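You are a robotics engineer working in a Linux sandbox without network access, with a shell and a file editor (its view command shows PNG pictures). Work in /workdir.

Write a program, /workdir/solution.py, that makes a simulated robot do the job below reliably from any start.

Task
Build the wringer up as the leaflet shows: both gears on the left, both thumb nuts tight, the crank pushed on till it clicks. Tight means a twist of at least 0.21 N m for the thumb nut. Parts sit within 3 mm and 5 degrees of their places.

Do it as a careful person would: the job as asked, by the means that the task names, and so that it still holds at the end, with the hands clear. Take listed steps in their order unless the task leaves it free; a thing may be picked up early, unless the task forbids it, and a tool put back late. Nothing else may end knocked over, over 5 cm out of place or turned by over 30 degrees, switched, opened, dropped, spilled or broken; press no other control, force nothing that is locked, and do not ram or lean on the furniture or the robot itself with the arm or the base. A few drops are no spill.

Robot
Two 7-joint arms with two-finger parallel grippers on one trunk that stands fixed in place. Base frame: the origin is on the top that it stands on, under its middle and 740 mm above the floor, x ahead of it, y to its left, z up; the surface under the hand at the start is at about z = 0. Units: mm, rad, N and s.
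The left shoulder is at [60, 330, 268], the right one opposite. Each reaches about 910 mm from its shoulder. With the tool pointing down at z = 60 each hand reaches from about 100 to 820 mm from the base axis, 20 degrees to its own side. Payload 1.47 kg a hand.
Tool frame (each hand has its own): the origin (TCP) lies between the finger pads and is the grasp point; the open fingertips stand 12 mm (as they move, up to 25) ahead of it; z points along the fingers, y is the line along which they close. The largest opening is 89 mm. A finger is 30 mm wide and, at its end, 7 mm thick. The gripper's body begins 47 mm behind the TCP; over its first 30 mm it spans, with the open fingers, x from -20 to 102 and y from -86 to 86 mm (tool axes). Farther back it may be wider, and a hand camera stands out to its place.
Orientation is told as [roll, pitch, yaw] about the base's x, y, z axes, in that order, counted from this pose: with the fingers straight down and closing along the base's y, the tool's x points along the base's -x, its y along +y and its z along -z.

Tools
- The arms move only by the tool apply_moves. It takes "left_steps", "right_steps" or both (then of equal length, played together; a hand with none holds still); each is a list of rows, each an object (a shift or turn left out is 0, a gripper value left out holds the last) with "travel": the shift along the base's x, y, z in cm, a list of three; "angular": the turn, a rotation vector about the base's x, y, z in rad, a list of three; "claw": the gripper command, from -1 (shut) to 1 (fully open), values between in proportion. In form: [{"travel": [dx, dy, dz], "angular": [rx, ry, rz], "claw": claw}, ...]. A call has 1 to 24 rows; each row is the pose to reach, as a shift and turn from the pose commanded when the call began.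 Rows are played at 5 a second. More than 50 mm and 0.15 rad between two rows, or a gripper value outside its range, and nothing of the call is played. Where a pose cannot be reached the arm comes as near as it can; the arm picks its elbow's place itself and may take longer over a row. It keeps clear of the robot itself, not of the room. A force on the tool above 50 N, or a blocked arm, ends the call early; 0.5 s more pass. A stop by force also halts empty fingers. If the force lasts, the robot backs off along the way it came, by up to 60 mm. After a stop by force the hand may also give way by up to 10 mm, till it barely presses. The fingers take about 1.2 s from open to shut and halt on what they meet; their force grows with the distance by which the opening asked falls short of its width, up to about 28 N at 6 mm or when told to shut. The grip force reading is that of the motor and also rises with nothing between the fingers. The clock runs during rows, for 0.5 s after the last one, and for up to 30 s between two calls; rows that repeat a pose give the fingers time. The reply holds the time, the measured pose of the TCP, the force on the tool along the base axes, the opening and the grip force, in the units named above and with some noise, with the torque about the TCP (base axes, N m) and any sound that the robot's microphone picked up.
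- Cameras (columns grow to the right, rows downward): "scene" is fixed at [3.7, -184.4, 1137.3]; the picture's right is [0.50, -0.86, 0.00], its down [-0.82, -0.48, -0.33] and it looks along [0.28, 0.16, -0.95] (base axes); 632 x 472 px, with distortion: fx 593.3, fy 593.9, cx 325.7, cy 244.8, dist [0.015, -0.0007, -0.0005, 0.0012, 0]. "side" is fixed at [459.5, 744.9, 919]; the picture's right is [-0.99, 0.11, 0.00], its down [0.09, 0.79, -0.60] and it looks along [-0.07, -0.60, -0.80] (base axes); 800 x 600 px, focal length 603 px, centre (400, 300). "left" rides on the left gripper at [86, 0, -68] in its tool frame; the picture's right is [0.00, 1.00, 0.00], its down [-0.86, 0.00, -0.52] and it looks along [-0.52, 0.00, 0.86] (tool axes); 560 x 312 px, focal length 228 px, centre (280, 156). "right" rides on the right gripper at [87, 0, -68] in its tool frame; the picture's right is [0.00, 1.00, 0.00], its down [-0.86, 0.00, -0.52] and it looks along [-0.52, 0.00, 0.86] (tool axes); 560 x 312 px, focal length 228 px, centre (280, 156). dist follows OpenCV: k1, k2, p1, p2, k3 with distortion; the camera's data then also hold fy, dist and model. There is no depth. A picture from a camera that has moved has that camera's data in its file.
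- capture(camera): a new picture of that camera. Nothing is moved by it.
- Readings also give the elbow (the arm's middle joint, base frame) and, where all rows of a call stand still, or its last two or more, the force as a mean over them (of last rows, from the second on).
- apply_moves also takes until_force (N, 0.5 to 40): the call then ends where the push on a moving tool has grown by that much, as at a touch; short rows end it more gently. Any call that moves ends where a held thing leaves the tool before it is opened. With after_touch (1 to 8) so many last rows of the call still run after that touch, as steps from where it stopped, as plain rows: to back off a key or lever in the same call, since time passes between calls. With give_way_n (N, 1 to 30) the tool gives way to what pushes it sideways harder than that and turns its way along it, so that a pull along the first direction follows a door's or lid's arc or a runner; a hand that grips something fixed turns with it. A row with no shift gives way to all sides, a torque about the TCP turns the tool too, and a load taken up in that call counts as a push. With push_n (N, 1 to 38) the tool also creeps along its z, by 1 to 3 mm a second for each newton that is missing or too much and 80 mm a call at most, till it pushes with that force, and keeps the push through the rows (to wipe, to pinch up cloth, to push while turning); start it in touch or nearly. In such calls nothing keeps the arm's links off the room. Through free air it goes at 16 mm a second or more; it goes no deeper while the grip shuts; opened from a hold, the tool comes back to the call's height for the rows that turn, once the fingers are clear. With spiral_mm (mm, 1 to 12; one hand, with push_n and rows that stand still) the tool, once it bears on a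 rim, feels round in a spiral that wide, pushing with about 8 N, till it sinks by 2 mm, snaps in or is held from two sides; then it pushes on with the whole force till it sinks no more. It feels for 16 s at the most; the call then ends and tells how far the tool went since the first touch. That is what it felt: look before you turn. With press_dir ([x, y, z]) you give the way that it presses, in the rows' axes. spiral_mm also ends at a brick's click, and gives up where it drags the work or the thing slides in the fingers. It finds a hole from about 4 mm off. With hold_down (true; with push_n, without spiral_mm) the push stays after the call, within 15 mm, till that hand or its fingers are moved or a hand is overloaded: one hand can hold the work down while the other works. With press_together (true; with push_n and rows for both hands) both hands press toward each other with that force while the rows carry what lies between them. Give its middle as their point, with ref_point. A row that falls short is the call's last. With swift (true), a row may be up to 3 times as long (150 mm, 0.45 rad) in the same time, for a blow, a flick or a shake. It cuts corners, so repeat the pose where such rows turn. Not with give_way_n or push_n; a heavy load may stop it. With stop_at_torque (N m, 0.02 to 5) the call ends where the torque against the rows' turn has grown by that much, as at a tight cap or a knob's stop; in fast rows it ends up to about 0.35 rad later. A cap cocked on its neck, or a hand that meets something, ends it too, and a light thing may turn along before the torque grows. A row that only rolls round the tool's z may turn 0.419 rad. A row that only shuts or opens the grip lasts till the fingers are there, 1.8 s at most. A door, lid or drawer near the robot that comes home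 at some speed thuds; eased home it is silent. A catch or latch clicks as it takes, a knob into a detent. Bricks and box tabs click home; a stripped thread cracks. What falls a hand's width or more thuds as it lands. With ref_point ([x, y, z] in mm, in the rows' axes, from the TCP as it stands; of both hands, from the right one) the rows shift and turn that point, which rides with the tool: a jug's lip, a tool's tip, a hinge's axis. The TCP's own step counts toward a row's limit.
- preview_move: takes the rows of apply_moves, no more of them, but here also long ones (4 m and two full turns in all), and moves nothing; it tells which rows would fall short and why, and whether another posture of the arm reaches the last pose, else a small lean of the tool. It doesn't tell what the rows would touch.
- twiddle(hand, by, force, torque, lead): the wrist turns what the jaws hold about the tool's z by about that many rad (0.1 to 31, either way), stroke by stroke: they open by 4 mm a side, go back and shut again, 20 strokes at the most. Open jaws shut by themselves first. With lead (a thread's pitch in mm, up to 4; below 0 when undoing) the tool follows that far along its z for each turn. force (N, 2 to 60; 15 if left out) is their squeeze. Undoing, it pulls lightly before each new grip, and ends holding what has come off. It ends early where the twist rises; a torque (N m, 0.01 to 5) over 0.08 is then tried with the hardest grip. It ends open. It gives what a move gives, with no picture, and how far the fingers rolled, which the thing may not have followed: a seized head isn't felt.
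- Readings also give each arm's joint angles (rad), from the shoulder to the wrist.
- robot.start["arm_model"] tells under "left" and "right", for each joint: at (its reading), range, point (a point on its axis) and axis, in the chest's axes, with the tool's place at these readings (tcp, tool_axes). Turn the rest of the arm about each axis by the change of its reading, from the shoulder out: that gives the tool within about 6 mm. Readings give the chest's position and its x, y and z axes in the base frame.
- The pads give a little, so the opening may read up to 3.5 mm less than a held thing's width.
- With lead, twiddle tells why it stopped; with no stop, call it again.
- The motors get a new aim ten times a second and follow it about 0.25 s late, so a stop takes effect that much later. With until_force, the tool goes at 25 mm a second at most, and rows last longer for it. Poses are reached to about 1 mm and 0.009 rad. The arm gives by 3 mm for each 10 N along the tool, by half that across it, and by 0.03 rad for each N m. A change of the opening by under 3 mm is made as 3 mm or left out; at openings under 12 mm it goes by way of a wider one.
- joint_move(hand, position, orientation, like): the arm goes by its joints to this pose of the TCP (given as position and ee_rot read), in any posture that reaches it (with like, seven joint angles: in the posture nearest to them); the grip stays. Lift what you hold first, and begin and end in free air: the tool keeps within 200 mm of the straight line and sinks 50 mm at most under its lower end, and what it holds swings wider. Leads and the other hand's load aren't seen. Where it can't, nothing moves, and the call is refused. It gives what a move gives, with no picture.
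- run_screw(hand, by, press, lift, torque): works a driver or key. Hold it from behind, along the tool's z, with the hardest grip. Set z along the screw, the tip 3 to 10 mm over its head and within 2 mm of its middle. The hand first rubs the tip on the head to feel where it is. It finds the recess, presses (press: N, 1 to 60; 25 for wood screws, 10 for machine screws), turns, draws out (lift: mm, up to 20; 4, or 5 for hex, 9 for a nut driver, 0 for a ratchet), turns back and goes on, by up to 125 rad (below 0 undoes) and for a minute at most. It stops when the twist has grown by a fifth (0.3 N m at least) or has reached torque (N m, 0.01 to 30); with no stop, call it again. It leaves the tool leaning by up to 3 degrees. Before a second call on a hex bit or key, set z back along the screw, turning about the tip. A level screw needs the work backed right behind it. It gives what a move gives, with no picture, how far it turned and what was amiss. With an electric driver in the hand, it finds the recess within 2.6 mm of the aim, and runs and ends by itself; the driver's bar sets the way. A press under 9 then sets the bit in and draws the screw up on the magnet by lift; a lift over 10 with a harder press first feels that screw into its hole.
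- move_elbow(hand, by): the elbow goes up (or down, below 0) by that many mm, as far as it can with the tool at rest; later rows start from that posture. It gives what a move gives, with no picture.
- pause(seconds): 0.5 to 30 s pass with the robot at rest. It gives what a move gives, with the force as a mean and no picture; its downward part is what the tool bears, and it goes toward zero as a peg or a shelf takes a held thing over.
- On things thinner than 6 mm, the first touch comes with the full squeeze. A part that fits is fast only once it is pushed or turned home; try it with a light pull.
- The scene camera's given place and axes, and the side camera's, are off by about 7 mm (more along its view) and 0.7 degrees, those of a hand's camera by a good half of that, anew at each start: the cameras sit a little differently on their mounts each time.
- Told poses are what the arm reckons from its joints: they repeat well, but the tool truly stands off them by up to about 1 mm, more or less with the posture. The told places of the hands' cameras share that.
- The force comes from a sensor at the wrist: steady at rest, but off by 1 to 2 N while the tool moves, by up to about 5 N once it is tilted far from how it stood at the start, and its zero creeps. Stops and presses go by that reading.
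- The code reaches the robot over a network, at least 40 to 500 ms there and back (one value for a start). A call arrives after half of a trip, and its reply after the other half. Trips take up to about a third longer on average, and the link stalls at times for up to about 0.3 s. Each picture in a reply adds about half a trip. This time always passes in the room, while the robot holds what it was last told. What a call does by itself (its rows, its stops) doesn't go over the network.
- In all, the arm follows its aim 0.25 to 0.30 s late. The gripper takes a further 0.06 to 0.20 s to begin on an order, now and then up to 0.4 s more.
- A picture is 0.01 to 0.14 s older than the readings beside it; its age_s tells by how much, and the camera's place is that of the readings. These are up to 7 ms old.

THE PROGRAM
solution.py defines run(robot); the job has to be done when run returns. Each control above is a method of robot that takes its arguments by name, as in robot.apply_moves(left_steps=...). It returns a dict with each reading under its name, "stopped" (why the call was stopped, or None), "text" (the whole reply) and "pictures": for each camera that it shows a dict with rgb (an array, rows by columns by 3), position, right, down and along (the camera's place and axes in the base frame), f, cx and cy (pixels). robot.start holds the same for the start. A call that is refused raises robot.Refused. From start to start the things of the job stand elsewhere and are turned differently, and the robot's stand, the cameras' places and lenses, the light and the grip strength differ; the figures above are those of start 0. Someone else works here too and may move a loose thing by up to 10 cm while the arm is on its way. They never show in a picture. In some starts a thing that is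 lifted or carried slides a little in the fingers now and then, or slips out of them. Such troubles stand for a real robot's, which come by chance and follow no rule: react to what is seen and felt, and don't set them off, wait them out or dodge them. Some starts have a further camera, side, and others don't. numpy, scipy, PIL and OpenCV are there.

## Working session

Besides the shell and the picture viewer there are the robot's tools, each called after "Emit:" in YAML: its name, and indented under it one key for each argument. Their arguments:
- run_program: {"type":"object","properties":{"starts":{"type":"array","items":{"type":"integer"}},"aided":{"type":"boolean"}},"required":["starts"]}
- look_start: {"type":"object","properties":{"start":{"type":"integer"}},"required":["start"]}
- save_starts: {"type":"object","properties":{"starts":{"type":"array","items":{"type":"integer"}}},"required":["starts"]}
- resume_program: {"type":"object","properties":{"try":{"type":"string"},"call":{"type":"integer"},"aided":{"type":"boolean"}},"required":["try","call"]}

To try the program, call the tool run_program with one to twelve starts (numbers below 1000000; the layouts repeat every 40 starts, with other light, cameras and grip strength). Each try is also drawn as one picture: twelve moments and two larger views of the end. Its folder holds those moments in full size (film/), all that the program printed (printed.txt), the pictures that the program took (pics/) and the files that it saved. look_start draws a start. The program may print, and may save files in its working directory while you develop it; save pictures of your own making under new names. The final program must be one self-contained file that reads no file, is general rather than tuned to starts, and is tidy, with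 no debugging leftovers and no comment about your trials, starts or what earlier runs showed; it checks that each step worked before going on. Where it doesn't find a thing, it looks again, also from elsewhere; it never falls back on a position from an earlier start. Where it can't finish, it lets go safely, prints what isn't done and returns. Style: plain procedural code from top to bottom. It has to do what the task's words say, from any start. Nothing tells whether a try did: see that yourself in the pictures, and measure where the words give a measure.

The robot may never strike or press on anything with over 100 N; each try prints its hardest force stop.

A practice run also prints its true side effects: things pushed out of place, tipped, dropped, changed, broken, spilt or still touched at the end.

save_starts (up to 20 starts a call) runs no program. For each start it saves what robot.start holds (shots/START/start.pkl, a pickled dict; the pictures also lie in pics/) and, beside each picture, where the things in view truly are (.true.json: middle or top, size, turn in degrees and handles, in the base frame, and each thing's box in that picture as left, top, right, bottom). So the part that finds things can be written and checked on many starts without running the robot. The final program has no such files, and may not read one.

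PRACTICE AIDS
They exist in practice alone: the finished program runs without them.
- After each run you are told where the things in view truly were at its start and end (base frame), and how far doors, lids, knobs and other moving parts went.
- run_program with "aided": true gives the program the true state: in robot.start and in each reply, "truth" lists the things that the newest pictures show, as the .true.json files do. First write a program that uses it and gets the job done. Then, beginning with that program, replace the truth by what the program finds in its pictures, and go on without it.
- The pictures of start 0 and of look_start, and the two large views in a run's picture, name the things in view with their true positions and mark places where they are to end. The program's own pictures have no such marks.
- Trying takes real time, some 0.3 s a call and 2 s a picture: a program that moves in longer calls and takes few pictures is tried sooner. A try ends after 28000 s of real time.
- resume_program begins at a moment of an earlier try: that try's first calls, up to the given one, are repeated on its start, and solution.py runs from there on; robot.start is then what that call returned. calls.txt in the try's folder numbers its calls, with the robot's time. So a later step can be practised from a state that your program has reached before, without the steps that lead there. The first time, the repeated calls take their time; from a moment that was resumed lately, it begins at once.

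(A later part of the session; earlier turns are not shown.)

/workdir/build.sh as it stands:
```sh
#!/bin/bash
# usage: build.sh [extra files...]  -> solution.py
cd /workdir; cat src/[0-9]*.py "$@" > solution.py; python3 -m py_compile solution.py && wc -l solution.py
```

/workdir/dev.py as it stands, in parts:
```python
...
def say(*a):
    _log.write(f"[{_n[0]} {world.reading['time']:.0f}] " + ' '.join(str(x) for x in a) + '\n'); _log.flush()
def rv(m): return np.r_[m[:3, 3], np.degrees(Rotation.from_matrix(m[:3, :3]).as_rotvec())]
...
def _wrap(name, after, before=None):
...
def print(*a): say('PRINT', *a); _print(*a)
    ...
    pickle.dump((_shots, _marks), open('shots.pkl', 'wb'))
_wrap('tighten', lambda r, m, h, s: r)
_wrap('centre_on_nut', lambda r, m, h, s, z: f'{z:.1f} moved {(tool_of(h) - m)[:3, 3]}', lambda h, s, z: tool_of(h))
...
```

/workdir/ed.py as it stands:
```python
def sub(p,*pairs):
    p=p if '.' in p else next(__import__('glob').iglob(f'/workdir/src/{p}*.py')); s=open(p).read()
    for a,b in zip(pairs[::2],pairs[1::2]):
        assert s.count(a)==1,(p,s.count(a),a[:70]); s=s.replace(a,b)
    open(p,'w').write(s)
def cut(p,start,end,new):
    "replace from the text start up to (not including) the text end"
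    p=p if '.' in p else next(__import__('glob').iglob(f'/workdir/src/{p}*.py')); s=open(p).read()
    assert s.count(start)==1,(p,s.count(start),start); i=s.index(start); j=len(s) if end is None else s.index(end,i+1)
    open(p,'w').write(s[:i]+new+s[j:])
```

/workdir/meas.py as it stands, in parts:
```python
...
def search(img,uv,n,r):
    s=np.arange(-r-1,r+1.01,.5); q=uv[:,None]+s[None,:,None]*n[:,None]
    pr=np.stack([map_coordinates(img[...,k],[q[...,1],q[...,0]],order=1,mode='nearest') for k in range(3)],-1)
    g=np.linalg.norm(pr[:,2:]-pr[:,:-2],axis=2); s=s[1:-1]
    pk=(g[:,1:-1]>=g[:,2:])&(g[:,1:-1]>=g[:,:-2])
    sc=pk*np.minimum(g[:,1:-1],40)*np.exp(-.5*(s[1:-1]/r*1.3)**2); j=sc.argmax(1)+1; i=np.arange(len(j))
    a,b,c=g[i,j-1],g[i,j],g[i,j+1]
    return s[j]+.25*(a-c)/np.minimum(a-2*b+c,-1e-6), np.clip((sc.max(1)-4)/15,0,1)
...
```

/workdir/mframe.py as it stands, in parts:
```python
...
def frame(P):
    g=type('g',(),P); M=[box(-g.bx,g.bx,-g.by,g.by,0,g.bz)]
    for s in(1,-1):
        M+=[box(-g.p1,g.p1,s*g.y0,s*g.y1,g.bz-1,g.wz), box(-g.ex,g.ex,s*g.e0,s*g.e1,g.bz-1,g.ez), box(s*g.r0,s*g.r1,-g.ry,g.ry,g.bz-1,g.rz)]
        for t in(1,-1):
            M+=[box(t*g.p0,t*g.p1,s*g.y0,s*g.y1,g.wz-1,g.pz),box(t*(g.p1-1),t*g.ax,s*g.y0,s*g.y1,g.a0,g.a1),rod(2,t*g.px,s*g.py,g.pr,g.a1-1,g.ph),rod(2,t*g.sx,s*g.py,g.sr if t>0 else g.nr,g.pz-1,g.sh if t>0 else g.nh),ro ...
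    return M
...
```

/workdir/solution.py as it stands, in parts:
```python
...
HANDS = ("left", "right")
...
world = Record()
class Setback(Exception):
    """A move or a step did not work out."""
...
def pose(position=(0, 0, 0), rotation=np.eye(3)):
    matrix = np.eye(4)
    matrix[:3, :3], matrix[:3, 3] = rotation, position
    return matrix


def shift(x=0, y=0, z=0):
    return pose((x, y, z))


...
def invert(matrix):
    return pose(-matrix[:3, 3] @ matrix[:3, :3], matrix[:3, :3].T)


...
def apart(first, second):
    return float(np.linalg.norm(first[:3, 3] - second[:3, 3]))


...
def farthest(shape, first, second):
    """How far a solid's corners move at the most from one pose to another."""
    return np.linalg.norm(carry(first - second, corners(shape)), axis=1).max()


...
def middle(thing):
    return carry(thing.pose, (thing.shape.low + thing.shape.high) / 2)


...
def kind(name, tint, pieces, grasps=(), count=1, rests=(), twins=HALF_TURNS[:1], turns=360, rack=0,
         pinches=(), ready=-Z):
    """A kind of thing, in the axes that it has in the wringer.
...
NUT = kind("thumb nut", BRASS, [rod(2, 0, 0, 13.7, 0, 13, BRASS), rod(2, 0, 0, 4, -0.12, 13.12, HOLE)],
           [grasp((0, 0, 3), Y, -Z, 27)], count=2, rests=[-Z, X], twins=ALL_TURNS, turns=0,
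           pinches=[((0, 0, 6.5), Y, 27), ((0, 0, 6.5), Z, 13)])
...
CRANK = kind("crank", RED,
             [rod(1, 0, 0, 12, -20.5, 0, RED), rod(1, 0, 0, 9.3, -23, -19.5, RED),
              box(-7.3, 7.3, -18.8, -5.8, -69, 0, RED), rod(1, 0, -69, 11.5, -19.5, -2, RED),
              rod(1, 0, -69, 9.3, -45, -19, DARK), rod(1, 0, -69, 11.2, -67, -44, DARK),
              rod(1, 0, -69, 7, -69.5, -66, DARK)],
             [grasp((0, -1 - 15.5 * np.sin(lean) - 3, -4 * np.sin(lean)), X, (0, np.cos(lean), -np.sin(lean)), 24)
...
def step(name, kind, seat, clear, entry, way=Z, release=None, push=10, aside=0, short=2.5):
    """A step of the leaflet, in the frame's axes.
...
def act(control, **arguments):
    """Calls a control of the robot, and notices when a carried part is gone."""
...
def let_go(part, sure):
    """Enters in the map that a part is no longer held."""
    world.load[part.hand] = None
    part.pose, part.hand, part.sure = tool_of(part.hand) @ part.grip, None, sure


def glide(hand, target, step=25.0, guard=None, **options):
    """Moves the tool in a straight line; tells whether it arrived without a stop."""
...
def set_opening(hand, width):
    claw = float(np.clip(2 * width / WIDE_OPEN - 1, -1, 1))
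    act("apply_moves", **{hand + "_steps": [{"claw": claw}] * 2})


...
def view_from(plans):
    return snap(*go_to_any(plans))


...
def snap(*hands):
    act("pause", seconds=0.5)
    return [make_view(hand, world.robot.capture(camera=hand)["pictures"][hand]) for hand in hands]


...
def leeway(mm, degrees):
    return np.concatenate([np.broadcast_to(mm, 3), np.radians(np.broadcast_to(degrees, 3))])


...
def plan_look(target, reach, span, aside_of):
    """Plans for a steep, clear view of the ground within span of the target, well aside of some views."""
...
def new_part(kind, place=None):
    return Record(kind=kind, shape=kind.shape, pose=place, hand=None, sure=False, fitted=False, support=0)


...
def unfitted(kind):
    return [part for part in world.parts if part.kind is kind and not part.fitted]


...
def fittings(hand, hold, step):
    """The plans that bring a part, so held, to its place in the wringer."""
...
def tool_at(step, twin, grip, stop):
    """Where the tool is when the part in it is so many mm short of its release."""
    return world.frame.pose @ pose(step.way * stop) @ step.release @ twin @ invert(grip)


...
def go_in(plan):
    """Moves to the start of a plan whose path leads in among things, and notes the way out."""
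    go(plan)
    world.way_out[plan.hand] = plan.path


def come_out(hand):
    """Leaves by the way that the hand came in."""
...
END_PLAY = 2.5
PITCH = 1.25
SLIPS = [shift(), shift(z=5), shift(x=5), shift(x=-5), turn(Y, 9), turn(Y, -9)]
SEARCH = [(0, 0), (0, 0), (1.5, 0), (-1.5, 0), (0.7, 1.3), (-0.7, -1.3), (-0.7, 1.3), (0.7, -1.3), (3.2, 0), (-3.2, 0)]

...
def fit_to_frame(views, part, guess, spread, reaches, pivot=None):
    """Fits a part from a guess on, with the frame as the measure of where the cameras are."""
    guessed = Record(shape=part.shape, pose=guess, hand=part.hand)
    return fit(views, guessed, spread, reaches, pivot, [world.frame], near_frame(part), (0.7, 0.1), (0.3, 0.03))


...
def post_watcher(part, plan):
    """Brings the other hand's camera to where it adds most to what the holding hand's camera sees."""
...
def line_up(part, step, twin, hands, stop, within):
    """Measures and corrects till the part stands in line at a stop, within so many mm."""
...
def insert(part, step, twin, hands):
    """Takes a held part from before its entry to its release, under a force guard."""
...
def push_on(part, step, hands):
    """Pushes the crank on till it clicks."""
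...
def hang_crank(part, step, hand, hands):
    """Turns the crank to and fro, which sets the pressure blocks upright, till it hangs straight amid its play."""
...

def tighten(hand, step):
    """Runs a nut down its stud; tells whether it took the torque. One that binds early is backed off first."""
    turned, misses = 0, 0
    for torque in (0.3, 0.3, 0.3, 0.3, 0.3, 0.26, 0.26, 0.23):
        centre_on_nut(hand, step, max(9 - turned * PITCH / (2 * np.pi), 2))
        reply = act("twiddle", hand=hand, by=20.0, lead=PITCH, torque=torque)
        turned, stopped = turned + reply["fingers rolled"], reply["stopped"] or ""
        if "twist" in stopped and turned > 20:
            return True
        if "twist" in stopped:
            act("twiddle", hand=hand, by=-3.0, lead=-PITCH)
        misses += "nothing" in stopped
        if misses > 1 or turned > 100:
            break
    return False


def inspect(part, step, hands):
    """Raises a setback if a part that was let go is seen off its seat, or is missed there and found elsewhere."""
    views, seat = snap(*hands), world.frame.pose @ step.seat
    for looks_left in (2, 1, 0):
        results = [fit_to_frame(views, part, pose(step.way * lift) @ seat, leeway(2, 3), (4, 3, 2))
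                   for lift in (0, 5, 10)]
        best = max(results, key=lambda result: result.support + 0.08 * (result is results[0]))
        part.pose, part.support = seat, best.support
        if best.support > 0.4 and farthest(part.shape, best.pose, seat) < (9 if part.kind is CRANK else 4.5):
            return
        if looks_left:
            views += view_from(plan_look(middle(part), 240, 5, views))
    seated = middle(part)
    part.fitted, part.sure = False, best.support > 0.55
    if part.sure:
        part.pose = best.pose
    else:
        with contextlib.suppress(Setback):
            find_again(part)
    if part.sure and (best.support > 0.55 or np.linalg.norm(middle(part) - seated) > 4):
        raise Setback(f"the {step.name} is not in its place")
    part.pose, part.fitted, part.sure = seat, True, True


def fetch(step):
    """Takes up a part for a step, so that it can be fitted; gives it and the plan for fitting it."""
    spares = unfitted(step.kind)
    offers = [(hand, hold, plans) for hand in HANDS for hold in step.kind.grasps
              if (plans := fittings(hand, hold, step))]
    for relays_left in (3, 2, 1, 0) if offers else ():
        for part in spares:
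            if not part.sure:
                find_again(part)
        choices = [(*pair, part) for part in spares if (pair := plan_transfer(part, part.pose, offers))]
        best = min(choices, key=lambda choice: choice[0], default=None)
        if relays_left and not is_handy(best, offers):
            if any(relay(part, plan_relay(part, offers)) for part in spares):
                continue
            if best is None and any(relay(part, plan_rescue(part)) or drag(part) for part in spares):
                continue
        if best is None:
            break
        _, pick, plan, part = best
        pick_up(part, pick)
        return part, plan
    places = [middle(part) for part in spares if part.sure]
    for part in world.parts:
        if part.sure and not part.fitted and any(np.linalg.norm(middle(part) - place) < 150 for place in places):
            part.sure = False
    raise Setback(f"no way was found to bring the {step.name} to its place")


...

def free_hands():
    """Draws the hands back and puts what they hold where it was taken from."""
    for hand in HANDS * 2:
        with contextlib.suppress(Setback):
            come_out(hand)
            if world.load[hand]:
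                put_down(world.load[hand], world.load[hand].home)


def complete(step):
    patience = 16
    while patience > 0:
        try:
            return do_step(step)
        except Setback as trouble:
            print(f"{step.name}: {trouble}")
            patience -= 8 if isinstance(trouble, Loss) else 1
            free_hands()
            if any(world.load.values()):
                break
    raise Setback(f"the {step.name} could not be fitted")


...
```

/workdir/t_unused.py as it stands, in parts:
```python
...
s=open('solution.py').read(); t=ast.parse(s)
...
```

```bash
cd /workdir && cat mkres.py; ls runs/031_start166/ | head -60; sed -n 875,884p runs/031_start166/calls.txt | cut -c1-160; cat drop.py
```

```text
import sys,base64,glob
run,call=sys.argv[1:3]; f=glob.glob(f'runs/{run}/ck_*_{call}.bin')[0]; si=int(f.split('ck_')[1][:2])
open('res.py','w').write(f"\nRESUME = ({si}, {call}, {base64.b64encode(open(f,'rb').read()).decode()!r})\n")
calls.txt
ck_00_149.bin
ck_01_187.bin
ck_02_227.bin
ck_03_262.bin
ck_04_302.bin
ck_05_341.bin
ck_05_363.bin
ck_06_424.bin
ck_07_521.bin
ck_08_566.bin
ck_08_582.bin
ck_09_630.bin
ck_10_668.bin
ck_11_723.bin
ck_12_770.bin
ck_12_785.bin
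ck_12_817.bin
ck_13_1015.bin
ck_13_1056.bin
ck_13_1070.bin
ck_13_1123.bin
ck_13_1164.bin
ck_13_1179.bin
ck_13_864.bin
ck_13_880.bin
ck_13_932.bin
ck_13_973.bin
ck_14_1226.bin
film
film.png
log.txt
pics
printed.txt
shots.pkl
solution.py
875 2076.9 s apply_moves
876 2078.6 s apply_moves
877 2080.5 s apply_moves
878 2082.3 s joint_move
879 2083.6 s joint_move
880 2085.4 s joint_move
881 2087.9 s joint_move
882 2090.5 s apply_moves
883 2091.9 s pause
884 2092.3 s capture


# ======== deliberate drops (development only)
_dropped, _nofit, _now = set(), [False], [None]
_rng = np.random.default_rng(int(''.join(c for c in __import__('os').getcwd().split('start')[-1] if c.isdigit()) or 0))
_LATE = int(''.join(c for c in __import__('os').getcwd().split('start')[-1] if c.isdigit()) or 0) % 2 == 0
_post = post_watcher
def post_watcher(part, plan):
    if not _LATE or _now[0] in _dropped or _rng.random() > 0.55: return _post(part, plan)
    _dropped.add(_now[0]); hand = plan.hand; back = unit((part.home.path[-1][:3, 3] - tool_of(hand)[:3, 3]) * [1, 1, 0])
    top = pose(back * _rng.uniform(0, 90) + Z * _rng.uniform(5, 30)) @ world.commanded[hand]; glide(hand, top); pace = _rng.choice([0, 3, 8])
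    claw = 2 * min(part.width + 14, 89) / 89 - 1; let_go(part, sure=False)
    act('apply_moves', **{hand + '_steps': [{'travel': (-back * pace * k / 10).tolist(), **({'claw': claw} if k > 1 else {})} for k in range(1, 7)]})
    act('pause', seconds=1); world.commanded[hand] = tool_of(hand); part.pose = world.commanded[hand] @ part.grip
    say('DROP', part.kind.name, f'late pace {pace} from', middle(part) - world.frame.pose[:3, 3])
    raise Setback('dropped on purpose')
_pick = pick_up
def pick_up(part, plan):
    _pick(part, plan)
    if _now[0] in _dropped or _LATE: return
    _dropped.add(_now[0]); hand = plan.hand; rows = hand_balls(part.width + 14, part); things = obstacles() + world.unknown
    for attempt in range(30):
        tilt = _rng.choice([0, 0, 30, -30, 55, -55]) if not is_large(part.kind) else _rng.choice([0, 0, 0, 8, -8])
        here = world.commanded[hand]; top = shift(z=_rng.uniform(10, 70)) @ here @ turn(Y, tilt)
        way = turn(Z, _rng.uniform(-60, 60))[:3, :3] @ unit((middle(world.frame) - here[:3, 3]) * [1, 1, 0]); pace = _rng.choice([0, 10, 20, 35])
        path = [top] + [pose(way * pace * k) @ top for k in (2, 4, 6)]; j = joints_of(hand)[None]; ok = True
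        for t in [blend(here, top, .5)] + path:
            j, good = solve(world.arms[hand], t, j, 10); ok = ok and good[0] and slack(hand, j, rows, things, 12, other_arm(hand))[0] > 0
        if ok: break
    else: top, pace, tilt = here, 0, 0
    glide(hand, top); claw = 2 * min(part.width + 14, 89) / 89 - 1; let_go(part, sure=False)
    r = act('apply_moves', **{hand + '_steps': [{'travel': (way * pace * k / 10).tolist(), **({'claw': claw} if k > 1 else {})} for k in range(1, 7)]})
    act('pause', seconds=1); world.commanded[hand] = tool_of(hand); part.pose = world.commanded[hand] @ part.grip
    say('DROP', part.kind.name, f'tilt {tilt} pace {pace} from', middle(part))
    raise Setback('dropped on purpose')
_do = do_step
def do_step(step):
    _now[0] = step.name
    if not _nofit[0]: return _do(step)
    _step_start(step); part, plan = fetch(step); put_down(part, part.home); part.fitted = True
_complete = complete
def complete(step):
    global _fails
    _fails = 0
    try: _complete(step)
    except Setback as e:
        say('FAILED', step.name, e); _nofit[0] = True
        if any(world.load.values()) or _LATE: raise
        sp = [p for p in world.parts if p.kind is step.kind and not p.fitted]; p = min(sp, key=lambda p: p.sure); p.fitted = True; p.sure = False
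_find = find_again
def find_again(part):
    global _fails
    if _fails > 0: raise Setback('not found again')
    try: _find(part)
    except Setback: _fails += 1; raise
_shove, _shoves = shove, [0]
def shove(hand, travel, guard):
    _shoves[0] += 1
    _shove(hand, travel, 6 if _shoves[0] == 1 else guard); say('shove', guard, world.reading[hand + '_ft_force'], tool_of(hand)[:3, 3])
_wrap('claim', lambda r, m, f: 'TRUTH ' + str([(t['centre'], t['yaw'], t.get('tilt')) for t in {tuple(t['centre']): t for s in _shots[-2:] for t in s[4] or []}.values() if t['name'].startswith(f.kind.name) and np.linalg.norm(t['centre'] - middle(f)) < 40]) if _now[0] else None)
```

```bash
cd /workdir && echo "_wrap('draw_clear', lambda r, m, p, plan: None if r is plan else f'slid {(r.lie - plan.lie)[:3, 3]}')" >> dev.py && python3 mkres.py 031_start166 880 && ./build.sh dev.py res.py
```

```text
2314 solution.py
```

Emit:
resume_program:
  try: "031_start166"
  call: 880

```text
start 166: the program ran to its end; ended at 14881 s after 4097 calls; force stops 0; side effects: none; picture: runs/032_start166/film.png
truly, at the start (base frame, mm): drip pan middle [398.0, -254.0, 10.0], turned -90.0 degrees; bearing fork middle [377.0, -114.0, 25.0], turned -100.0 degrees; bearing fork middle [436.0, -119.0, 25.0], turned -137.0 degrees; driven roller middle [249.0, 361.0, 30.0], turned -180.0 degrees; top roller middle [323.0, 369.0, 30.0], turned -180.0 degrees; pressure block middle [187.0, -368.0, 11.0], turned 80.0 degrees; pressure block middle [261.0, -309.0, 11.0], turned -175.0 degrees; pressure spring middle [180.0, -187.0, 9.0], turned -166.0 degrees; pressure spring middle [395.0, -433.0, 9.0], turned 29.0 degrees; top bar middle [532.0, -284.0, 17.0], turned -84.0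 degrees; feed board middle [388.0, 376.0, 16.0], turned -88.0 degrees; feed board middle [482.0, 375.0, 16.0], turned -90.0 degrees; thumb nut middle [174.0, -129.0, 7.0], turned -160.0 degrees; thumb nut middle [288.0, -175.0, 7.0], turned 105.0 degrees; crank handle middle [601.0, 356.0, 12.0], turned 20.0 degrees; leaflet middle [649.0, 70.0, 133.0], turned -90.0 degrees
truly, at the end (base frame, mm): 
far feed board: the feed board left the right hand
far feed board: no way was found to bring the far feed board to its place
far feed board: no way was found to bring the far feed board to its place
far feed board: no way was found to bring the far feed board to its place
far feed board: no way was found to bring the far feed board to its place
far feed board: no way was found to bring the far feed board to its place
far feed board: no way was found to bring the far feed board to its place
far feed board: no way was found to bring the far feed board to its place
far feed board: no way was found to bring the far feed board to its place
far feed board: the feed board does not lie as it was seen
far feed board: no way was found to bring the far feed board to its place
far feed board: no way was found to bring the far feed board to its place
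far feed board: no way was found to bring the far feed board to its place
far feed board: no way was found to bring the far feed board to its place
far feed board: no way was found to bring the far feed board to its place
far feed board: no way was found to bring the far feed board to its place
Giving up: the far feed board could not be fitted. Not done: far feed board, crank.
```

```bash
cd /workdir; head -60 runs/032_start166/log.txt | cut -c1-240
```

```text
[881 2087] ===== far feed board
[888 2098] identify 1 views at [430.  245.4   0. ]: feed board 0.97 [429.8 247.4  13.9] up [-0.  0.  1.] cpu 0.4
[894 2111] identify 2 views at [430.  245.4   0. ]: feed board 0.99 [430.6 245.5  12.3] up [-0.1  0.1  1. ] cpu 0.9
[894 2111] find_again feed board cpu 3.4
[901 2123] examine 0.99 [ 0.   0.  -0.3] cpu 0.0
[906 2137] draw_clear slid [ 60.6 -35.    0. ] cpu 2.2
[908 2141] pick_up feed board right sup 0.99 moved [-0.8 -0.  -0. ] width 42.2 cost 0.3 lean 6 cpu 2.6
[913 2155] post_watcher ['left', 'right'] cam [-102. -196.  326.] cpu 4.8
[916 2156] measure_grip 2 sup 0.99 change [ 0.3 -0.7 -0.2  0.4 -0.8  0. ] at [ 83.9  -1.  156.3   0.5  23.6   0. ]  cpu 0.5
[918 2159]    apply_moves right [411.8, 51.5, 129.7] [0.4, -0.2, -0.1] 23.7 | stopped in row 6 (right hand): the held thing left the tool; the commanded pose is now the measured one
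[918 2162] PRINT far feed board: the feed board left the right hand
[920 2166] ===== far feed board
[929 2186] identify 1 views at [395.   40.4   0. ]: feed board 0.89 [392.1   1.    4.2] up [-0. -0.  1.] cpu 0.4
[932 2192] identify 2 views at [395.   40.4   0. ]: feed board 0.39 [392.1   1.    4.2] up [-0. -0.  1.] cpu 5.0
[936 2208] identify 3 views at [395.   40.4   0. ]: feed board 0.40 [379.9  55.4  32.2] up [-0.5 -0.   0.9] cpu 7.9
[939 2222] identify 1 views at [395.    0.4   0. ]: feed board 0.92 [392.7  42.9   4.1] up [-0.  0.  1.] cpu 0.4
[942 2228] identify 2 views at [395.    0.4   0. ]: feed board 0.55 [341.1  43.9  14. ] up [-0.5  0.   0.9] cpu 4.1
[945 2239] identify 1 views at [395.   80.4   0. ]: feed board 0.94 [392.9  32.8   4.1] up [-0. -0.  1.] cpu 0.4
[948 2245] identify 2 views at [395.   80.4   0. ]: feed board 0.36 [392.9  32.8   4.1] up [-0. -0.  1.] cpu 5.0
[952 2261] identify 3 views at [395.   80.4   0. ]: feed board 0.31 [379.5  41.9  31.2] up [-0.5 -0.   0.9] cpu 7.3
[965 2300] identify 1 views at [405.   40.4   0. ]: feed board 0.81 [392.4  32.7  13.8] up [ 0.5 -0.   0.9] cpu 0.3
[968 2307] identify 2 views at [405.   40.4   0. ]: feed board 0.33 [392.4  32.7  13.8] up [ 0.5 -0.   0.9] cpu 4.7
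[972 2322] identify 3 views at [405.   40.4   0. ]: feed board 0.37 [366.1  62.7  13.4] up [ 0.5 -0.   0.9] cpu 6.6
[975 2335] identify 1 views at [405.   80.4   0. ]: feed board 0.84 [391.5  64.   14. ] up [-0.5 -0.   0.9] cpu 0.4
[978 2342] identify 2 views at [405.   80.4   0. ]: feed board 0.37 [391.4  64.3  13.9] up [0.5 0.  0.9] cpu 5.3
[983 2360] identify 3 views at [405.   80.4   0. ]: feed board 0.51 [349.   43.1  14.6] up [ 0.5 -0.   0.9] cpu 6.0
[986 2372] identify 1 views at [405.    0.4   0. ]: feed board 0.86 [391.9  43.7  13.9] up [ 0.5 -0.   0.9] cpu 0.4
[989 2378] identify 2 views at [405.    0.4   0. ]: feed board 0.38 [391.9  43.7  13.9] up [ 0.5 -0.   0.9] cpu 3.6
[993 2391] identify 3 views at [405.    0.4   0. ]: feed board 0.28 [391.8  43.5  13.9] up [-0.5  0.   0.9] cpu 8.2
[996 2418] identify 1 views at [400.   50.4  90. ]: feed board 0.97 [398.5  50.9  91.8] up [-0.  0.  1.] cpu 0.3
[1000 2428] identify 2 views at [400.   50.4  90. ]: feed board 0.97 [398.4  50.2  91.9] up [-0.  0.  1.] cpu 0.6
[1000 2428] find_again feed board cpu 126.5
[1000 2428] plan_relay False cpu 0.0
[1000 2428] plan_rescue False cpu 0.2
[1007 2443] examine 0.99 [0.  0.9 0.1] cpu 0.0
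[1010 2448]    apply_moves left [398.1, 51.7, 120.1] [0.6, 0.0, 0.4] 0.0 | stopped in row 5 (left hand): the force on the tool changed by as much as was asked; the commanded pose now lies on the row's line, as far along as the tool got
[1015 2458] drag True feed board from [398.4  50.2  91.9] to [398.4  70.2  91.9] cpu 1.2
[1022 2475] identify 1 views at [397.5  40.4   0. ]: feed board 0.88 [391.2   1.7   4.1] up [-0. -0.  1.] cpu 0.4
[1025 2481] identify 2 views at [397.5  40.4   0. ]: feed board 0.39 [391.2   1.7   4.1] up [-0. -0.  1.] cpu 4.5
[1031 2500] identify 3 views at [397.5  40.4   0. ]: feed board 0.39 [379.3  55.5  32.5] up [0.5 0.  0.9] cpu 7.5
[1034 2513] identify 1 views at [397.5   0.4   0. ]: feed board 0.92 [392.   43.    4.1] up [0. 0. 1.] cpu 0.4
[1037 2520] identify 2 views at [397.5   0.4   0. ]: feed board 0.41 [392.   43.    4.1] up [0. 0. 1.] cpu 3.9
[1041 2534] identify 3 views at [397.5   0.4   0. ]: feed board 0.34 [347.8  45.1  22.3] up [-0.5  0.   0.9] cpu 7.0
[1044 2547] identify 1 views at [397.5  80.4   0. ]: feed board 0.92 [391.   66.2   4.2] up [0. 0. 1.] cpu 0.4
[1047 2554] identify 2 views at [397.5  80.4   0. ]: feed board 0.39 [391.   66.2   4.2] up [0. 0. 1.] cpu 4.0
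[1052 2570] identify 3 views at [397.5  80.4   0. ]: feed board 0.53 [350.5  43.5  13.7] up [ 0.5 -0.   0.9] cpu 6.0
[1066 2612] identify 1 views at [405.   40.4   0. ]: feed board 0.80 [392.   33.3  13.8] up [ 0.5 -0.   0.9] cpu 0.4
[1069 2618] identify 2 views at [405.   40.4   0. ]: feed board 0.33 [392.   33.3  13.8] up [ 0.5 -0.   0.9] cpu 4.5
[1073 2633] identify 3 views at [405.   40.4   0. ]: feed board 0.49 [349.   52.6  14.4] up [0.5 0.  0.9] cpu 6.4
[1076 2646] identify 1 views at [405.   80.4   0. ]: feed board 0.84 [391.7  64.2  13.8] up [-0.5 -0.   0.9] cpu 0.4
[1079 2653] identify 2 views at [405.   80.4   0. ]: feed board 0.37 [391.7  64.4  13.8] up [0.5 0.  0.9] cpu 5.0
[1084 2670] identify 3 views at [405.   80.4   0. ]: feed board 0.53 [349.4  43.2  14.6] up [ 0.5 -0.   0.9] cpu 5.9
[1087 2681] identify 1 views at [405.    0.4   0. ]: feed board 0.86 [392.1  44.2  13.9] up [ 0.5 -0.   0.9] cpu 0.3
[1090 2688] identify 2 views at [405.    0.4   0. ]: feed board 0.38 [392.1  44.2  13.9] up [ 0.5 -0.   0.9] cpu 5.1
[1094 2704] identify 3 views at [405.    0.4   0. ]: feed board 0.28 [392.   43.8  14. ] up [ 0.5 -0.   0.9] cpu 7.6
[1097 2729] identify 1 views at [400.   50.4  90. ]: feed board 0.96 [398.5  51.4  91.4] up [-0. -0.  1.] cpu 0.3
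[1101 2739] identify 2 views at [400.   50.4  90. ]: feed board 0.97 [398.5  50.4  91.8] up [-0.  0.  1.] cpu 0.6
[1101 2739] find_again feed board cpu 129.9
[1101 2739] plan_relay False cpu 0.0
[1101 2739] plan_rescue False cpu 0.2
```

View /workdir/runs/032_start166/film.png

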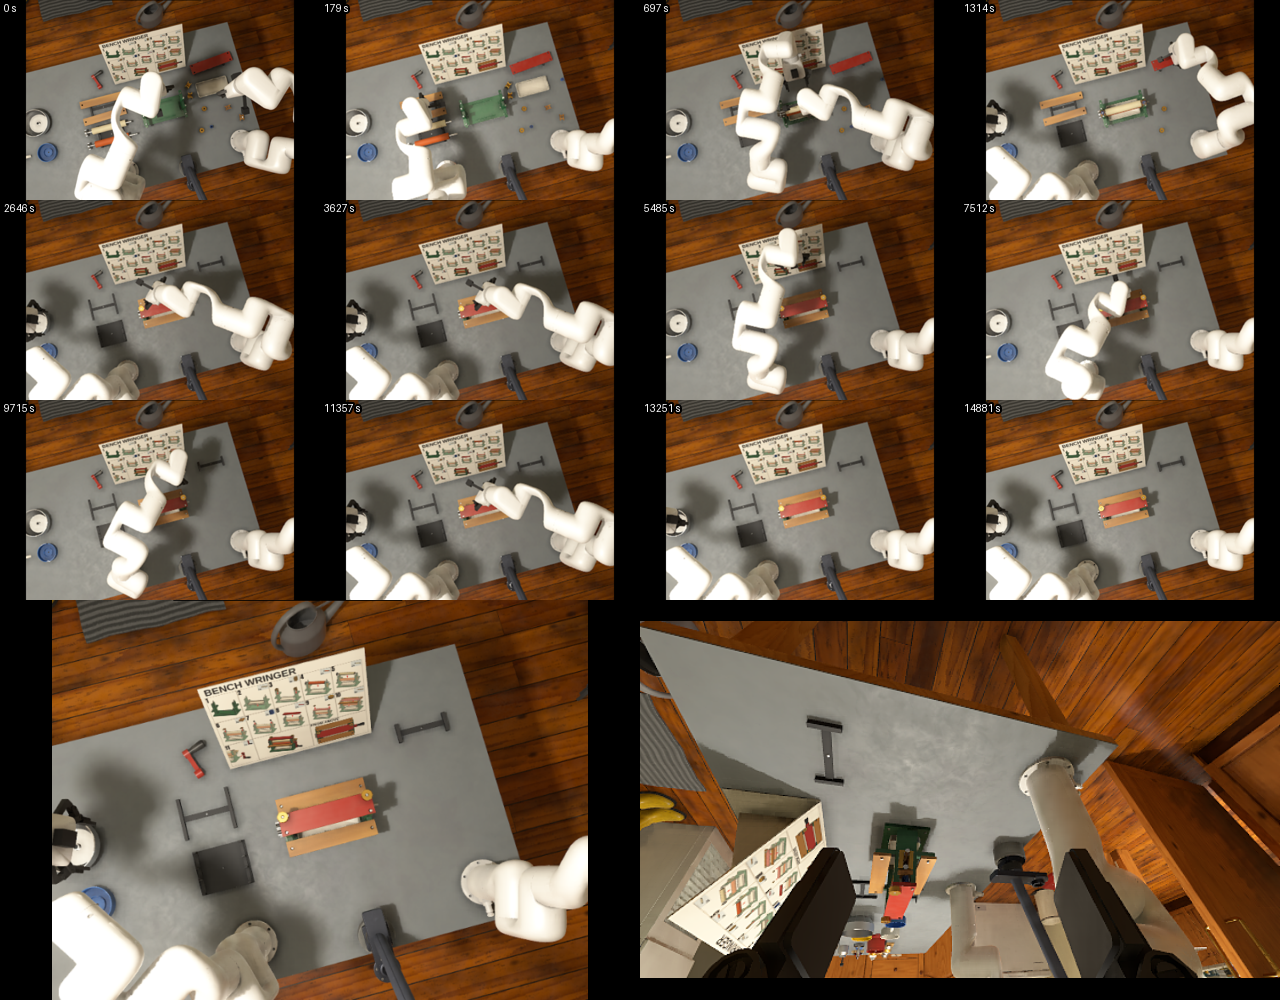

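```bash
cd /workdir && python3 - <<'EOF'
import glob,re,collections,numpy as np
d=collections.defaultdict(list)
for f in glob.glob('runs/03[01]_*/log.txt'):
    st=None
    for l in open(f):
        if '=====' in l: st=l.split('===== ')[1].strip()
        m=re.search(r'inspect \[(.*?)\] sup ([\d.]+)',l)
        if m: d[st].append([float(m[2])]+[float(x) for x in m[1].split()])
for k,v in d.items():
    v=np.array(v); print(k,len(v),np.percentile(v[:,0],[0,10,50,100]).round(2),np.abs(v[:,1:]).max(0).round(1))
EOF
grep -h "left the" runs/0[23]*/log.txt | grep -v PRINT | awk '{print $3}' | sort | uniq -c; grep -h -B3 "apply_moves.*left the tool" runs/0[23]*/log.txt | cut -c1-170 | tail -60
```

```text
drip pan 22 [0.84 0.86 0.87 0.93] [0.9 1.3 1.1 0.7 2.7 0.4]
left bearing fork 22 [0.42 0.43 0.5  0.78] [1.2 1.2 1.2 1.3 1.3 2.5]
right bearing fork 22 [0.41 0.45 0.68 0.84] [0.6 1.4 1.1 1.4 0.5 1.4]
driven roller 22 [0.94 0.95 0.96 0.98] [1.1 1.  1.  0.4 0.  0.2]
top roller 22 [0.82 0.85 0.89 0.95] [1.  1.  0.5 0.3 0.  0.3]
left pressure block 22 [0.72 0.8  0.86 0.91] [1.1 0.6 1.3 1.6 5.5 0.8]
right pressure block 22 [0.73 0.79 0.87 0.93] [0.9 0.6 1.6 1.5 5.2 0.8]
left spring 22 [0.69 0.72 0.82 0.95] [2.  1.  1.  2.2 3.1 0. ]
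right spring 22 [0.51 0.7  0.82 0.92] [2.3 1.1 0.7 1.6 3.1 0. ]
top bar 22 [0.92 0.93 0.94 0.97] [0.7 0.7 1.1 0.4 0.9 0.3]
left thumb nut 22 [0.64 0.67 0.7  0.85] [1.6 0.7 2.  2.7 2.2 0. ]
right thumb nut 22 [0.63 0.68 0.85 0.94] [1.7 1.  1.9 3.  2.7 0. ]
near feed board 22 [0.9  0.94 0.98 0.99] [0.8 0.6 1.2 0.3 1.2 0.2]
far feed board 22 [0.9  0.94 0.98 0.99] [0.9 1.4 0.6 0.4 0.9 0.2]
crank 22 [0.76 0.77 0.8  0.87] [1.3 1.4 0.8 1.3 1.2 0.9]
     23 apply_moves
     25 joint_move
--
[221 457] identify 2 views at [340.   48.3  12. ]: drip pan 0.93 [339.7  50.9  21.1] up [-0. -0.  1.] cpu 0.3
[221 457] find_again drip pan cpu 31.9
[228 471] examine 0.96 [ 0.3 -1.3 -0.4] cpu 0.0
[233 477]    apply_moves left [298.8, 63.2, 205.4] [0.3, 0.2, -0.2] 0.0 | heard: thud / stopped in row 12 (left hand): the held thing left the tool; the commanded pose is
--
[143 282] identify 1 views at [ 585.  -252.8    0. ]: pressure spring 0.93 [ 585.8 -252.6    9. ] up [ 0. -0.  1.] cpu 0.1
[143 282] ===== drip pan
[151 299] examine 0.95 [-0.6 -3.5 -0.1] cpu 0.0
[156 306]    apply_moves left [382.0, -272.4, 119.2] [0.1, 0.9, 0.2] 0.0 | stopped in row 5 (left hand): the held thing left the tool; the commanded pose is now the measu
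--
[807 1960] ===== crank
[807 1960] plan_relay True cpu 2.2
[815 1976] examine 0.91 [-0.   0.3 -0. ] cpu 0.0
[819 1982]    apply_moves left [617.3, 382.2, 50.5] [-0.5, 0.0, 2.4] 0.0 | stopped in row 3 (left hand): the held thing left the tool; the commanded pose is now the measu
--
[1001 2417] find_again crank cpu 17.0
[1001 2417] plan_relay True cpu 3.3
[1008 2441] examine 0.70 [ 0.1  0.  -0. ] cpu 0.0
[1013 2448]    apply_moves left [413.1, 26.0, 116.6] [-0.3, -0.2, -0.3] 0.0 | stopped in row 6 (left hand): the held thing left the tool; the commanded pose is now the me
--
[843 2148] route none cpu 2.6
[843 2148] route none cpu 2.3
[851 2180] examine 0.90 [-0.2 -0.1  0. ] cpu 0.0
[855 2186]    apply_moves right [345.9, 298.8, 52.5] [-0.5, -0.2, 0.6] 0.0 | stopped in row 3 (right hand): the held thing left the tool; the commanded pose is now the me
--
[243 566] find_again bearing fork cpu 4.6
[243 566] plan_relay True cpu 1.3
[252 593] examine 0.97 [ 0.3 -0.4  0.1] cpu 0.0
[257 602]    apply_moves right [273.8, -204.0, 99.4] [4.4, 1.6, 1.1] 31.3 | stopped in row 5 (right hand): the held thing left the tool; the commanded pose is now the mea
--
[734 1793] do_step ok cpu 13.2
[734 1793] ===== left thumb nut
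[743 1815] examine 0.96 [ 0.4  0.3 -0. ] cpu 0.0
[748 1824]    apply_moves right [430.9, -179.3, 49.6] [0.0, -0.4, -0.1] 0.0 | stopped in row 1 (right hand): the held thing left the tool; the commanded pose is now the m
--
[824 1653] plan_relay True cpu 0.5
[831 1663] examine 0.82 [ 0.2  0.3 -0. ] cpu 0.0
[836 1671] pick_up crank right sup 0.82 moved [-0.4 -1.3 -0. ] width 24.0 cost 8.8 lean 27 cpu 0.4
[840 1677]    apply_moves right [385.9, -33.2, 136.2] [0.1, 0.3, 0.5] 0.0 | stopped in row 3 (right hand): the held thing left the tool; the commanded pose is now the mea
--
[770 1874] do_step ok cpu 79.2
[770 1874] ===== near feed board
[780 1896] examine 0.99 [ 0.   0.7 -0.1] cpu 0.0
[785 1904]    apply_moves left [482.0, 374.5, 121.4] [-0.1, 0.4, 0.2] 1.1 | stopped in row 5 (left hand): the held thing left the tool; the commanded pose is now the meas
--
[1056 2467] put_down feed board at [429.3 247.9  33.3] cpu 2.9
[1056 2467] ===== far feed board
[1065 2489] examine 0.99 [ 0.  -0.9  0.2] cpu 0.0
[1070 2498]    apply_moves right [433.4, 246.1, 117.4] [0.6, -0.1, -0.4] 10.7 | stopped in row 5 (right hand): the held thing left the tool; the commanded pose is now the
--
[606 1096] identify 2 views at [ 315.  -235.6    0. ]: pressure spring 0.96 [ 314.9 -239.8    9.2] up [-0. -0.  1.] cpu 0.2
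[606 1096] put_down pressure spring at [ 315.  -255.3   29.3] cpu 1.8
[614 1110] examine 0.96 [ 0.3 -0.5  0.1] cpu 0.0
[619 1117]    apply_moves left [314.7, -240.1, 120.6] [-0.4, 0.1, -0.2] 0.0 | stopped in row 5 (left hand): the held thing left the tool; the commanded pose is now the me
--
[908 2141] pick_up feed board right sup 0.99 moved [-0.8 -0.  -0. ] width 42.2 cost 0.3 lean 6 cpu 2.6
[913 2155] post_watcher ['left', 'right'] cam [-102. -196.  326.] cpu 4.8
[916 2156] measure_grip 2 sup 0.99 change [ 0.3 -0.7 -0.2  0.4 -0.8  0. ] at [ 83.9  -1.  156.3   0.5  23.6   0. ]  cpu 0.5
[918 2159]    apply_moves right [411.8, 51.5, 129.7] [0.4, -0.2, -0.1] 23.7 | stopped in row 6 (right hand): the held thing left the tool; the commanded pose is now the m
```

```bash
cd /workdir && cat > e.py <<'EOF'
from ed import *
sub('60','''def tighten(hand, step):
    """Runs a nut down its stud; tells whether it took the torque. One that binds early is backed off first."""
    turned, misses = 0, 0
''','''def tighten(hand, step, height=THREAD):
    """Runs a nut down from a height; tells whether it took the torque. One that binds early is backed off first."""
    turned, misses = max(THREAD - height, 0) / PITCH * 2 * np.pi, 0
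''','''max(9 - turned * PITCH''','''max(THREAD - turned * PITCH''','''PITCH = 1.25
''','''PITCH = 1.25
THREAD = 9
''')
cut('60','def inspect(part, step, hands):','''        part.pose, part.support = seat, best.support''','''def fit_at_seat(views, part, step):
    """Fits a part from its seat on, and from a little short of it; gives the best result."""
    results = [fit_to_frame(views, part, pose(step.way * lift) @ world.frame.pose @ step.seat, leeway(2, 3), (4, 3, 2))
               for lift in (0, 5, 10)]
    return max(results, key=lambda result: result.support + 0.08 * (result is results[0]))


def inspect(part, step, hands):
    """Raises a setback if a part that was let go is seen off its seat, or is missed there and found elsewhere."""
    views, seat = snap(*hands), world.frame.pose @ step.seat
    for looks_left in (2, 1, 0):
        best = fit_at_seat(views, part, step)
''')
sub('60','''def fetch(step):
''','''def dropped_in(part, step):
    """Whether a part that left the hand over its seat is seen to have come down there, or a nut on its stud."""
    seat, views = world.frame.pose @ step.seat, []
    if step.kind is CRANK or part.pose is None or apart(part.pose, seat) > 1.5 * (part.pose - seat)[2, 3] + 10:
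        return False
    for _ in range(3):
        views += view_from(plan_look(middle(new_part(part.kind, seat)), 240, 5, views))
    if views:
        best = fit_at_seat(views, part, step)
        place = shift(z=np.clip((best.pose - seat)[2, 3], 0, THREAD + 3) if step.kind is NUT else 0) @ seat
        if best.support > 0.55 and farthest(part.shape, best.pose, place) < 4.5:
            part.pose, part.sure = place, True
            return True
    return False


def offers_for(step):
    """Each hand and hold by which a step's part can be fitted, with the plans for that."""
    offers = [(hand, hold, plans) for hand in HANDS for hold in step.kind.grasps
              if (plans := fittings(hand, hold, step))]
    if not offers:
        raise Setback(f"no hand reaches the place of the {step.name}")
    return offers


def fetch(step):
''','''    spares = unfitted(step.kind)
    offers = [(hand, hold, plans) for hand in HANDS for hold in step.kind.grasps
              if (plans := fittings(hand, hold, step))]
    for relays_left in (3, 2, 1, 0) if offers else ():
''','''    spares, offers = unfitted(step.kind), offers_for(step)
    for relays_left in (3, 2, 1, 0):
''')
cut('60','def do_step(step):',None,'''def leave(part, step, hands, tight):
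    """Takes the last of the hands away from a fitted part, and looks that over."""
    set_opening(hands[-1], part.width + 8)
    come_out(hands[-1])
    inspect(part, step, hands)
    if not tight:
        print(f"The {step.name} did not take its torque.")


def take_over(part, step):
    """Finishes a step whose part has dropped in by itself."""
    if step.kind is not NUT:
        part.fitted = True
        return
    plan = min((plan for *_, plans in offers_for(step) for plan in plans), key=effort)
    set_opening(plan.hand, 42)
    go_in(plan)
    glide(plan.hand, plan.path[-1], 10, guard=8)
    part.fitted, part.width = True, NUT.grasps[0].width
    leave(part, step, [plan.hand], tighten(plan.hand, step, (part.pose - world.frame.pose @ step.seat)[2, 3]))


def do_step(step):
    for part in unfitted(step.kind):
        if dropped_in(part, step):
            take_over(part, step)
            return
    part, plan = fetch(step)
    go_in(plan)
    hands = post_watcher(part, plan)
    approach(part, step, plan.twin, hands)
    world.sounds = ""
    insert(part, step, plan.twin, hands)
    if step.kind is CRANK:
        push_on(part, step, hands)
    let_go(part, sure=True)
    part.fitted = True
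    if step.kind is CRANK:
        hang_crank(part, step, plan.hand, hands)
    leave(part, step, hands, step.kind is not NUT or tighten(plan.hand, step))


''')
sub('70','''    patience = 16
    while patience > 0:
''','''    patience, deadline = 16, world.reading["time"] + STEP_SECONDS
    while patience > 0 and world.reading["time"] < deadline:
''','''def free_hands():
''','''STEP_SECONDS = 3000


def free_hands():
''')
EOF
PYTHONPATH=. python3 e.py && ./build.sh && python3 t_unused.py; awk 'length>120' solution.py; sed -i "s/^_wrap('tighten', lambda r, m, h, s: r)/_wrap('tighten', lambda r, m, *a: r)/" dev.py
cat >> dev.py <<'EOF'
_wrap('fit_at_seat', lambda r, m, v, p, s: f'{len(v)} views sup {r.support:.2f} off {rv(invert(world.frame.pose @ s.seat) @ r.pose)}' if len(v) > 2 else None)
_wrap('take_over', lambda r, m, p, s: s.name)
EOF
cat > drop3.py <<'EOF'


# ======== deliberate drops just over the seat (development only)
_dropped = set(); _t0 = time.time()
_rng = np.random.default_rng(int(''.join(c for c in __import__('os').getcwd().split('start')[-1] if c.isdigit()) or 0))
STEP_SECONDS = 500
_approach = approach
def approach(part, step, twin, hands):
    if step.name in _dropped or step.kind is CRANK: return _approach(part, step, twin, hands)
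    _dropped.add(step.name); hand = part.hand
    line_up(part, step, twin, hands, step.stops[0], 8)
    stop = _rng.uniform(step.stops[2] * 0.7, step.stops[1]); glide(hand, tool_at(step, twin, part.grip, stop), 10, guard=8)
    let_go(part, sure=False); set_opening(hand, part.width + 8); act('pause', seconds=1)
    say('DROP', step.name, round(stop)); raise Setback('dropped on purpose')
_do = do_step
def do_step(step):
    if time.time() - _t0 > 1500: raise KeyboardInterrupt
    if step.name not in _dropped and step.kind is not CRANK:
        seat, views = world.frame.pose @ step.seat, []
        for _ in range(3): views += view_from(plan_look(middle(new_part(step.kind, seat)), 240, 5, views))
        say('ABSENT'); fit_at_seat(views, new_part(step.kind), step)
    _do(step)
_find = find_again
def find_again(part):
    if time.time() - _t0 > 1500: raise KeyboardInterrupt
    _find(part)
EOF
./build.sh dev.py drop3.py
```

```text
2249 solution.py
unused def run
attrs never read []
2392 solution.py
```

Emit:
run_program:
  starts: [3,12]

```text
start 3: the program ran to its end; ended at 1460 s after 740 calls; force stops 0; side effects: none; picture: runs/033_start3/film.png
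truly, at the start (base frame, mm): drip pan middle [373.0, -430.0, 10.0], turned -97.0 degrees; bearing fork middle [69.0, -455.0, 25.0], turned -177.0 degrees; bearing fork middle [231.0, -345.0, 25.0], turned 114.0 degrees; driven roller middle [199.0, 211.0, 30.0], turned -180.0 degrees; top roller middle [273.0, 219.0, 30.0], turned -180.0 degrees; pressure block middle [193.0, -399.0, 11.0], turned -164.0 degrees; pressure block middle [379.0, -267.0, 11.0], turned 169.0 degrees; pressure spring middle [170.0, -109.0, 9.0], turned 48.0 degrees; pressure spring middle [193.0, -267.0, 9.0], turned 90.0 degrees; top bar middle [480.0, -435.0, 17.0], turned -90.0 degrees; feed board middle [347.0, 234.0, 16.0], turned -94.0 degrees; feed board middle [437.0, 256.0, 16.0], turned -86.0 degrees; thumb nut middle [249.0, -408.0, 7.0], turned -163.0 degrees; thumb nut middle [177.0, -464.0, 7.0], turned 97.0 degrees; crank handle middle [575.0, 216.0, 12.0], turned -3.0 degrees; leaflet middle [592.0, -65.0, 133.0], turned -91.0 degrees
truly, at the end (base frame, mm): drip pan middle [290.0, -100.0, 20.0], turned -90.0 degrees; bearing fork middle [290.0, -210.0, 101.0], turned -90.0 degrees; bearing fork middle [290.0, 10.0, 101.0], turned 90.0 degrees; driven roller middle [289.0, -105.0, 88.0], turned 180.0 degrees; top roller middle [290.0, -98.0, 127.0], turned -159.0 degrees; pressure block middle [193.0, -399.0, 11.0], turned -164.0 degrees; pressure block middle [379.0, -267.0, 11.0], turned 169.0 degrees; pressure spring middle [193.0, -267.0, 9.0], turned 90.0 degrees; top bar middle [480.0, -435.0, 17.0], turned -90.0 degrees; feed board middle [347.0, 234.0, 16.0], turned -94.0 degrees; feed board middle [437.0, 256.0, 16.0], turned -86.0 degrees; thumb nut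 middle [249.0, -408.0, 7.0], turned -163.0 degrees; thumb nut middle [177.0, -464.0, 7.0], turned 97.0 degrees; crank handle middle [575.0, 216.0, 12.0], turned -3.0 degrees; milk hopper middle [395.0, 595.0, 34.0], turned -90.0 degrees; float chamber middle [225.0, 575.0, 18.0], turned -90.0 degrees
drip pan: dropped on purpose
left bearing fork: dropped on purpose
right bearing fork: dropped on purpose
driven roller: dropped on purpose
top roller: dropped on purpose
top roller: the top roller was not found
Giving up: the top roller could not be fitted. Not done: top roller, left pressure block, right pressure block, left spring, right spring, top bar, left thumb nut, right thumb nut, near feed board, far feed board, crank.

start 12: the program ran to its end; ended at 1645 s after 701 calls; force stops 0; side effects: none; picture: runs/033_start12/film.png
truly, at the start (base frame, mm): drip pan middle [415.0, -318.0, 10.0], turned -76.0 degrees; bearing fork middle [209.0, 64.0, 25.0], turned 27.0 degrees; bearing fork middle [435.0, -114.0, 25.0], turned 7.0 degrees; driven roller middle [249.0, 361.0, 30.0], turned -180.0 degrees; top roller middle [323.0, 369.0, 30.0], turned -180.0 degrees; pressure block middle [342.0, -181.0, 11.0], turned 58.0 degrees; pressure block middle [218.0, -291.0, 11.0], turned 144.0 degrees; pressure spring middle [627.0, -285.0, 9.0], turned -149.0 degrees; pressure spring middle [504.0, -107.0, 9.0], turned -87.0 degrees; top bar middle [532.0, -293.0, 17.0], turned -86.0 degrees; feed board middle [410.0, 376.0, 16.0], turned -90.0 degrees; feed board middle [482.0, 375.0, 16.0], turned -90.0 degrees; thumb nut middle [268.0, -304.0, 7.0], turned -84.0 degrees; thumb nut middle [117.0, -249.0, 7.0], turned 98.0 degrees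; crank handle middle [570.0, 434.0, 12.0], turned -12.0 degrees; leaflet middle [640.0, 99.0, 133.0], turned -90.0 degrees
truly, at the end (base frame, mm): drip pan middle [340.0, 50.0, 20.0], turned -90.0 degrees; bearing fork middle [210.0, 65.0, 25.0], turned 27.0 degrees; bearing fork middle [334.0, 155.0, 179.0], turned 89.0 degrees; driven roller middle [249.0, 361.0, 30.0], turned -180.0 degrees; top roller middle [323.0, 369.0, 30.0], turned -180.0 degrees; pressure block middle [342.0, -181.0, 11.0], turned 58.0 degrees; pressure block middle [218.0, -291.0, 11.0], turned 144.0 degrees; pressure spring middle [627.0, -285.0, 9.0], turned -149.0 degrees; pressure spring middle [504.0, -107.0, 9.0], turned -87.0 degrees; top bar middle [532.0, -293.0, 17.0], turned -86.0 degrees; feed board middle [410.0, 376.0, 16.0], turned -90.0 degrees; feed board middle [482.0, 375.0, 16.0], turned -90.0 degrees; thumb nut middle [268.0, -304.0, 7.0], turned -84.0 degrees; thumb nut middle [117.0, -249.0, 7.0], turned 98.0 degrees; crank handle middle [570.0, 434.0, 12.0], turned -12.0 degrees; milk hopper middle [445.0, 745.0, 34.0], turned -90.0 degrees
drip pan: dropped on purpose
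left bearing fork: dropped on purpose
left bearing fork: the left bearing fork has slid too far in the fingers
Giving up: the left bearing fork could not be fitted. Not done: left bearing fork, right bearing fork, driven roller, top roller, left pressure block, right pressure block, left spring, right spring, top bar, left thumb nut, right thumb nut, near feed board, far feed board, crank.
```

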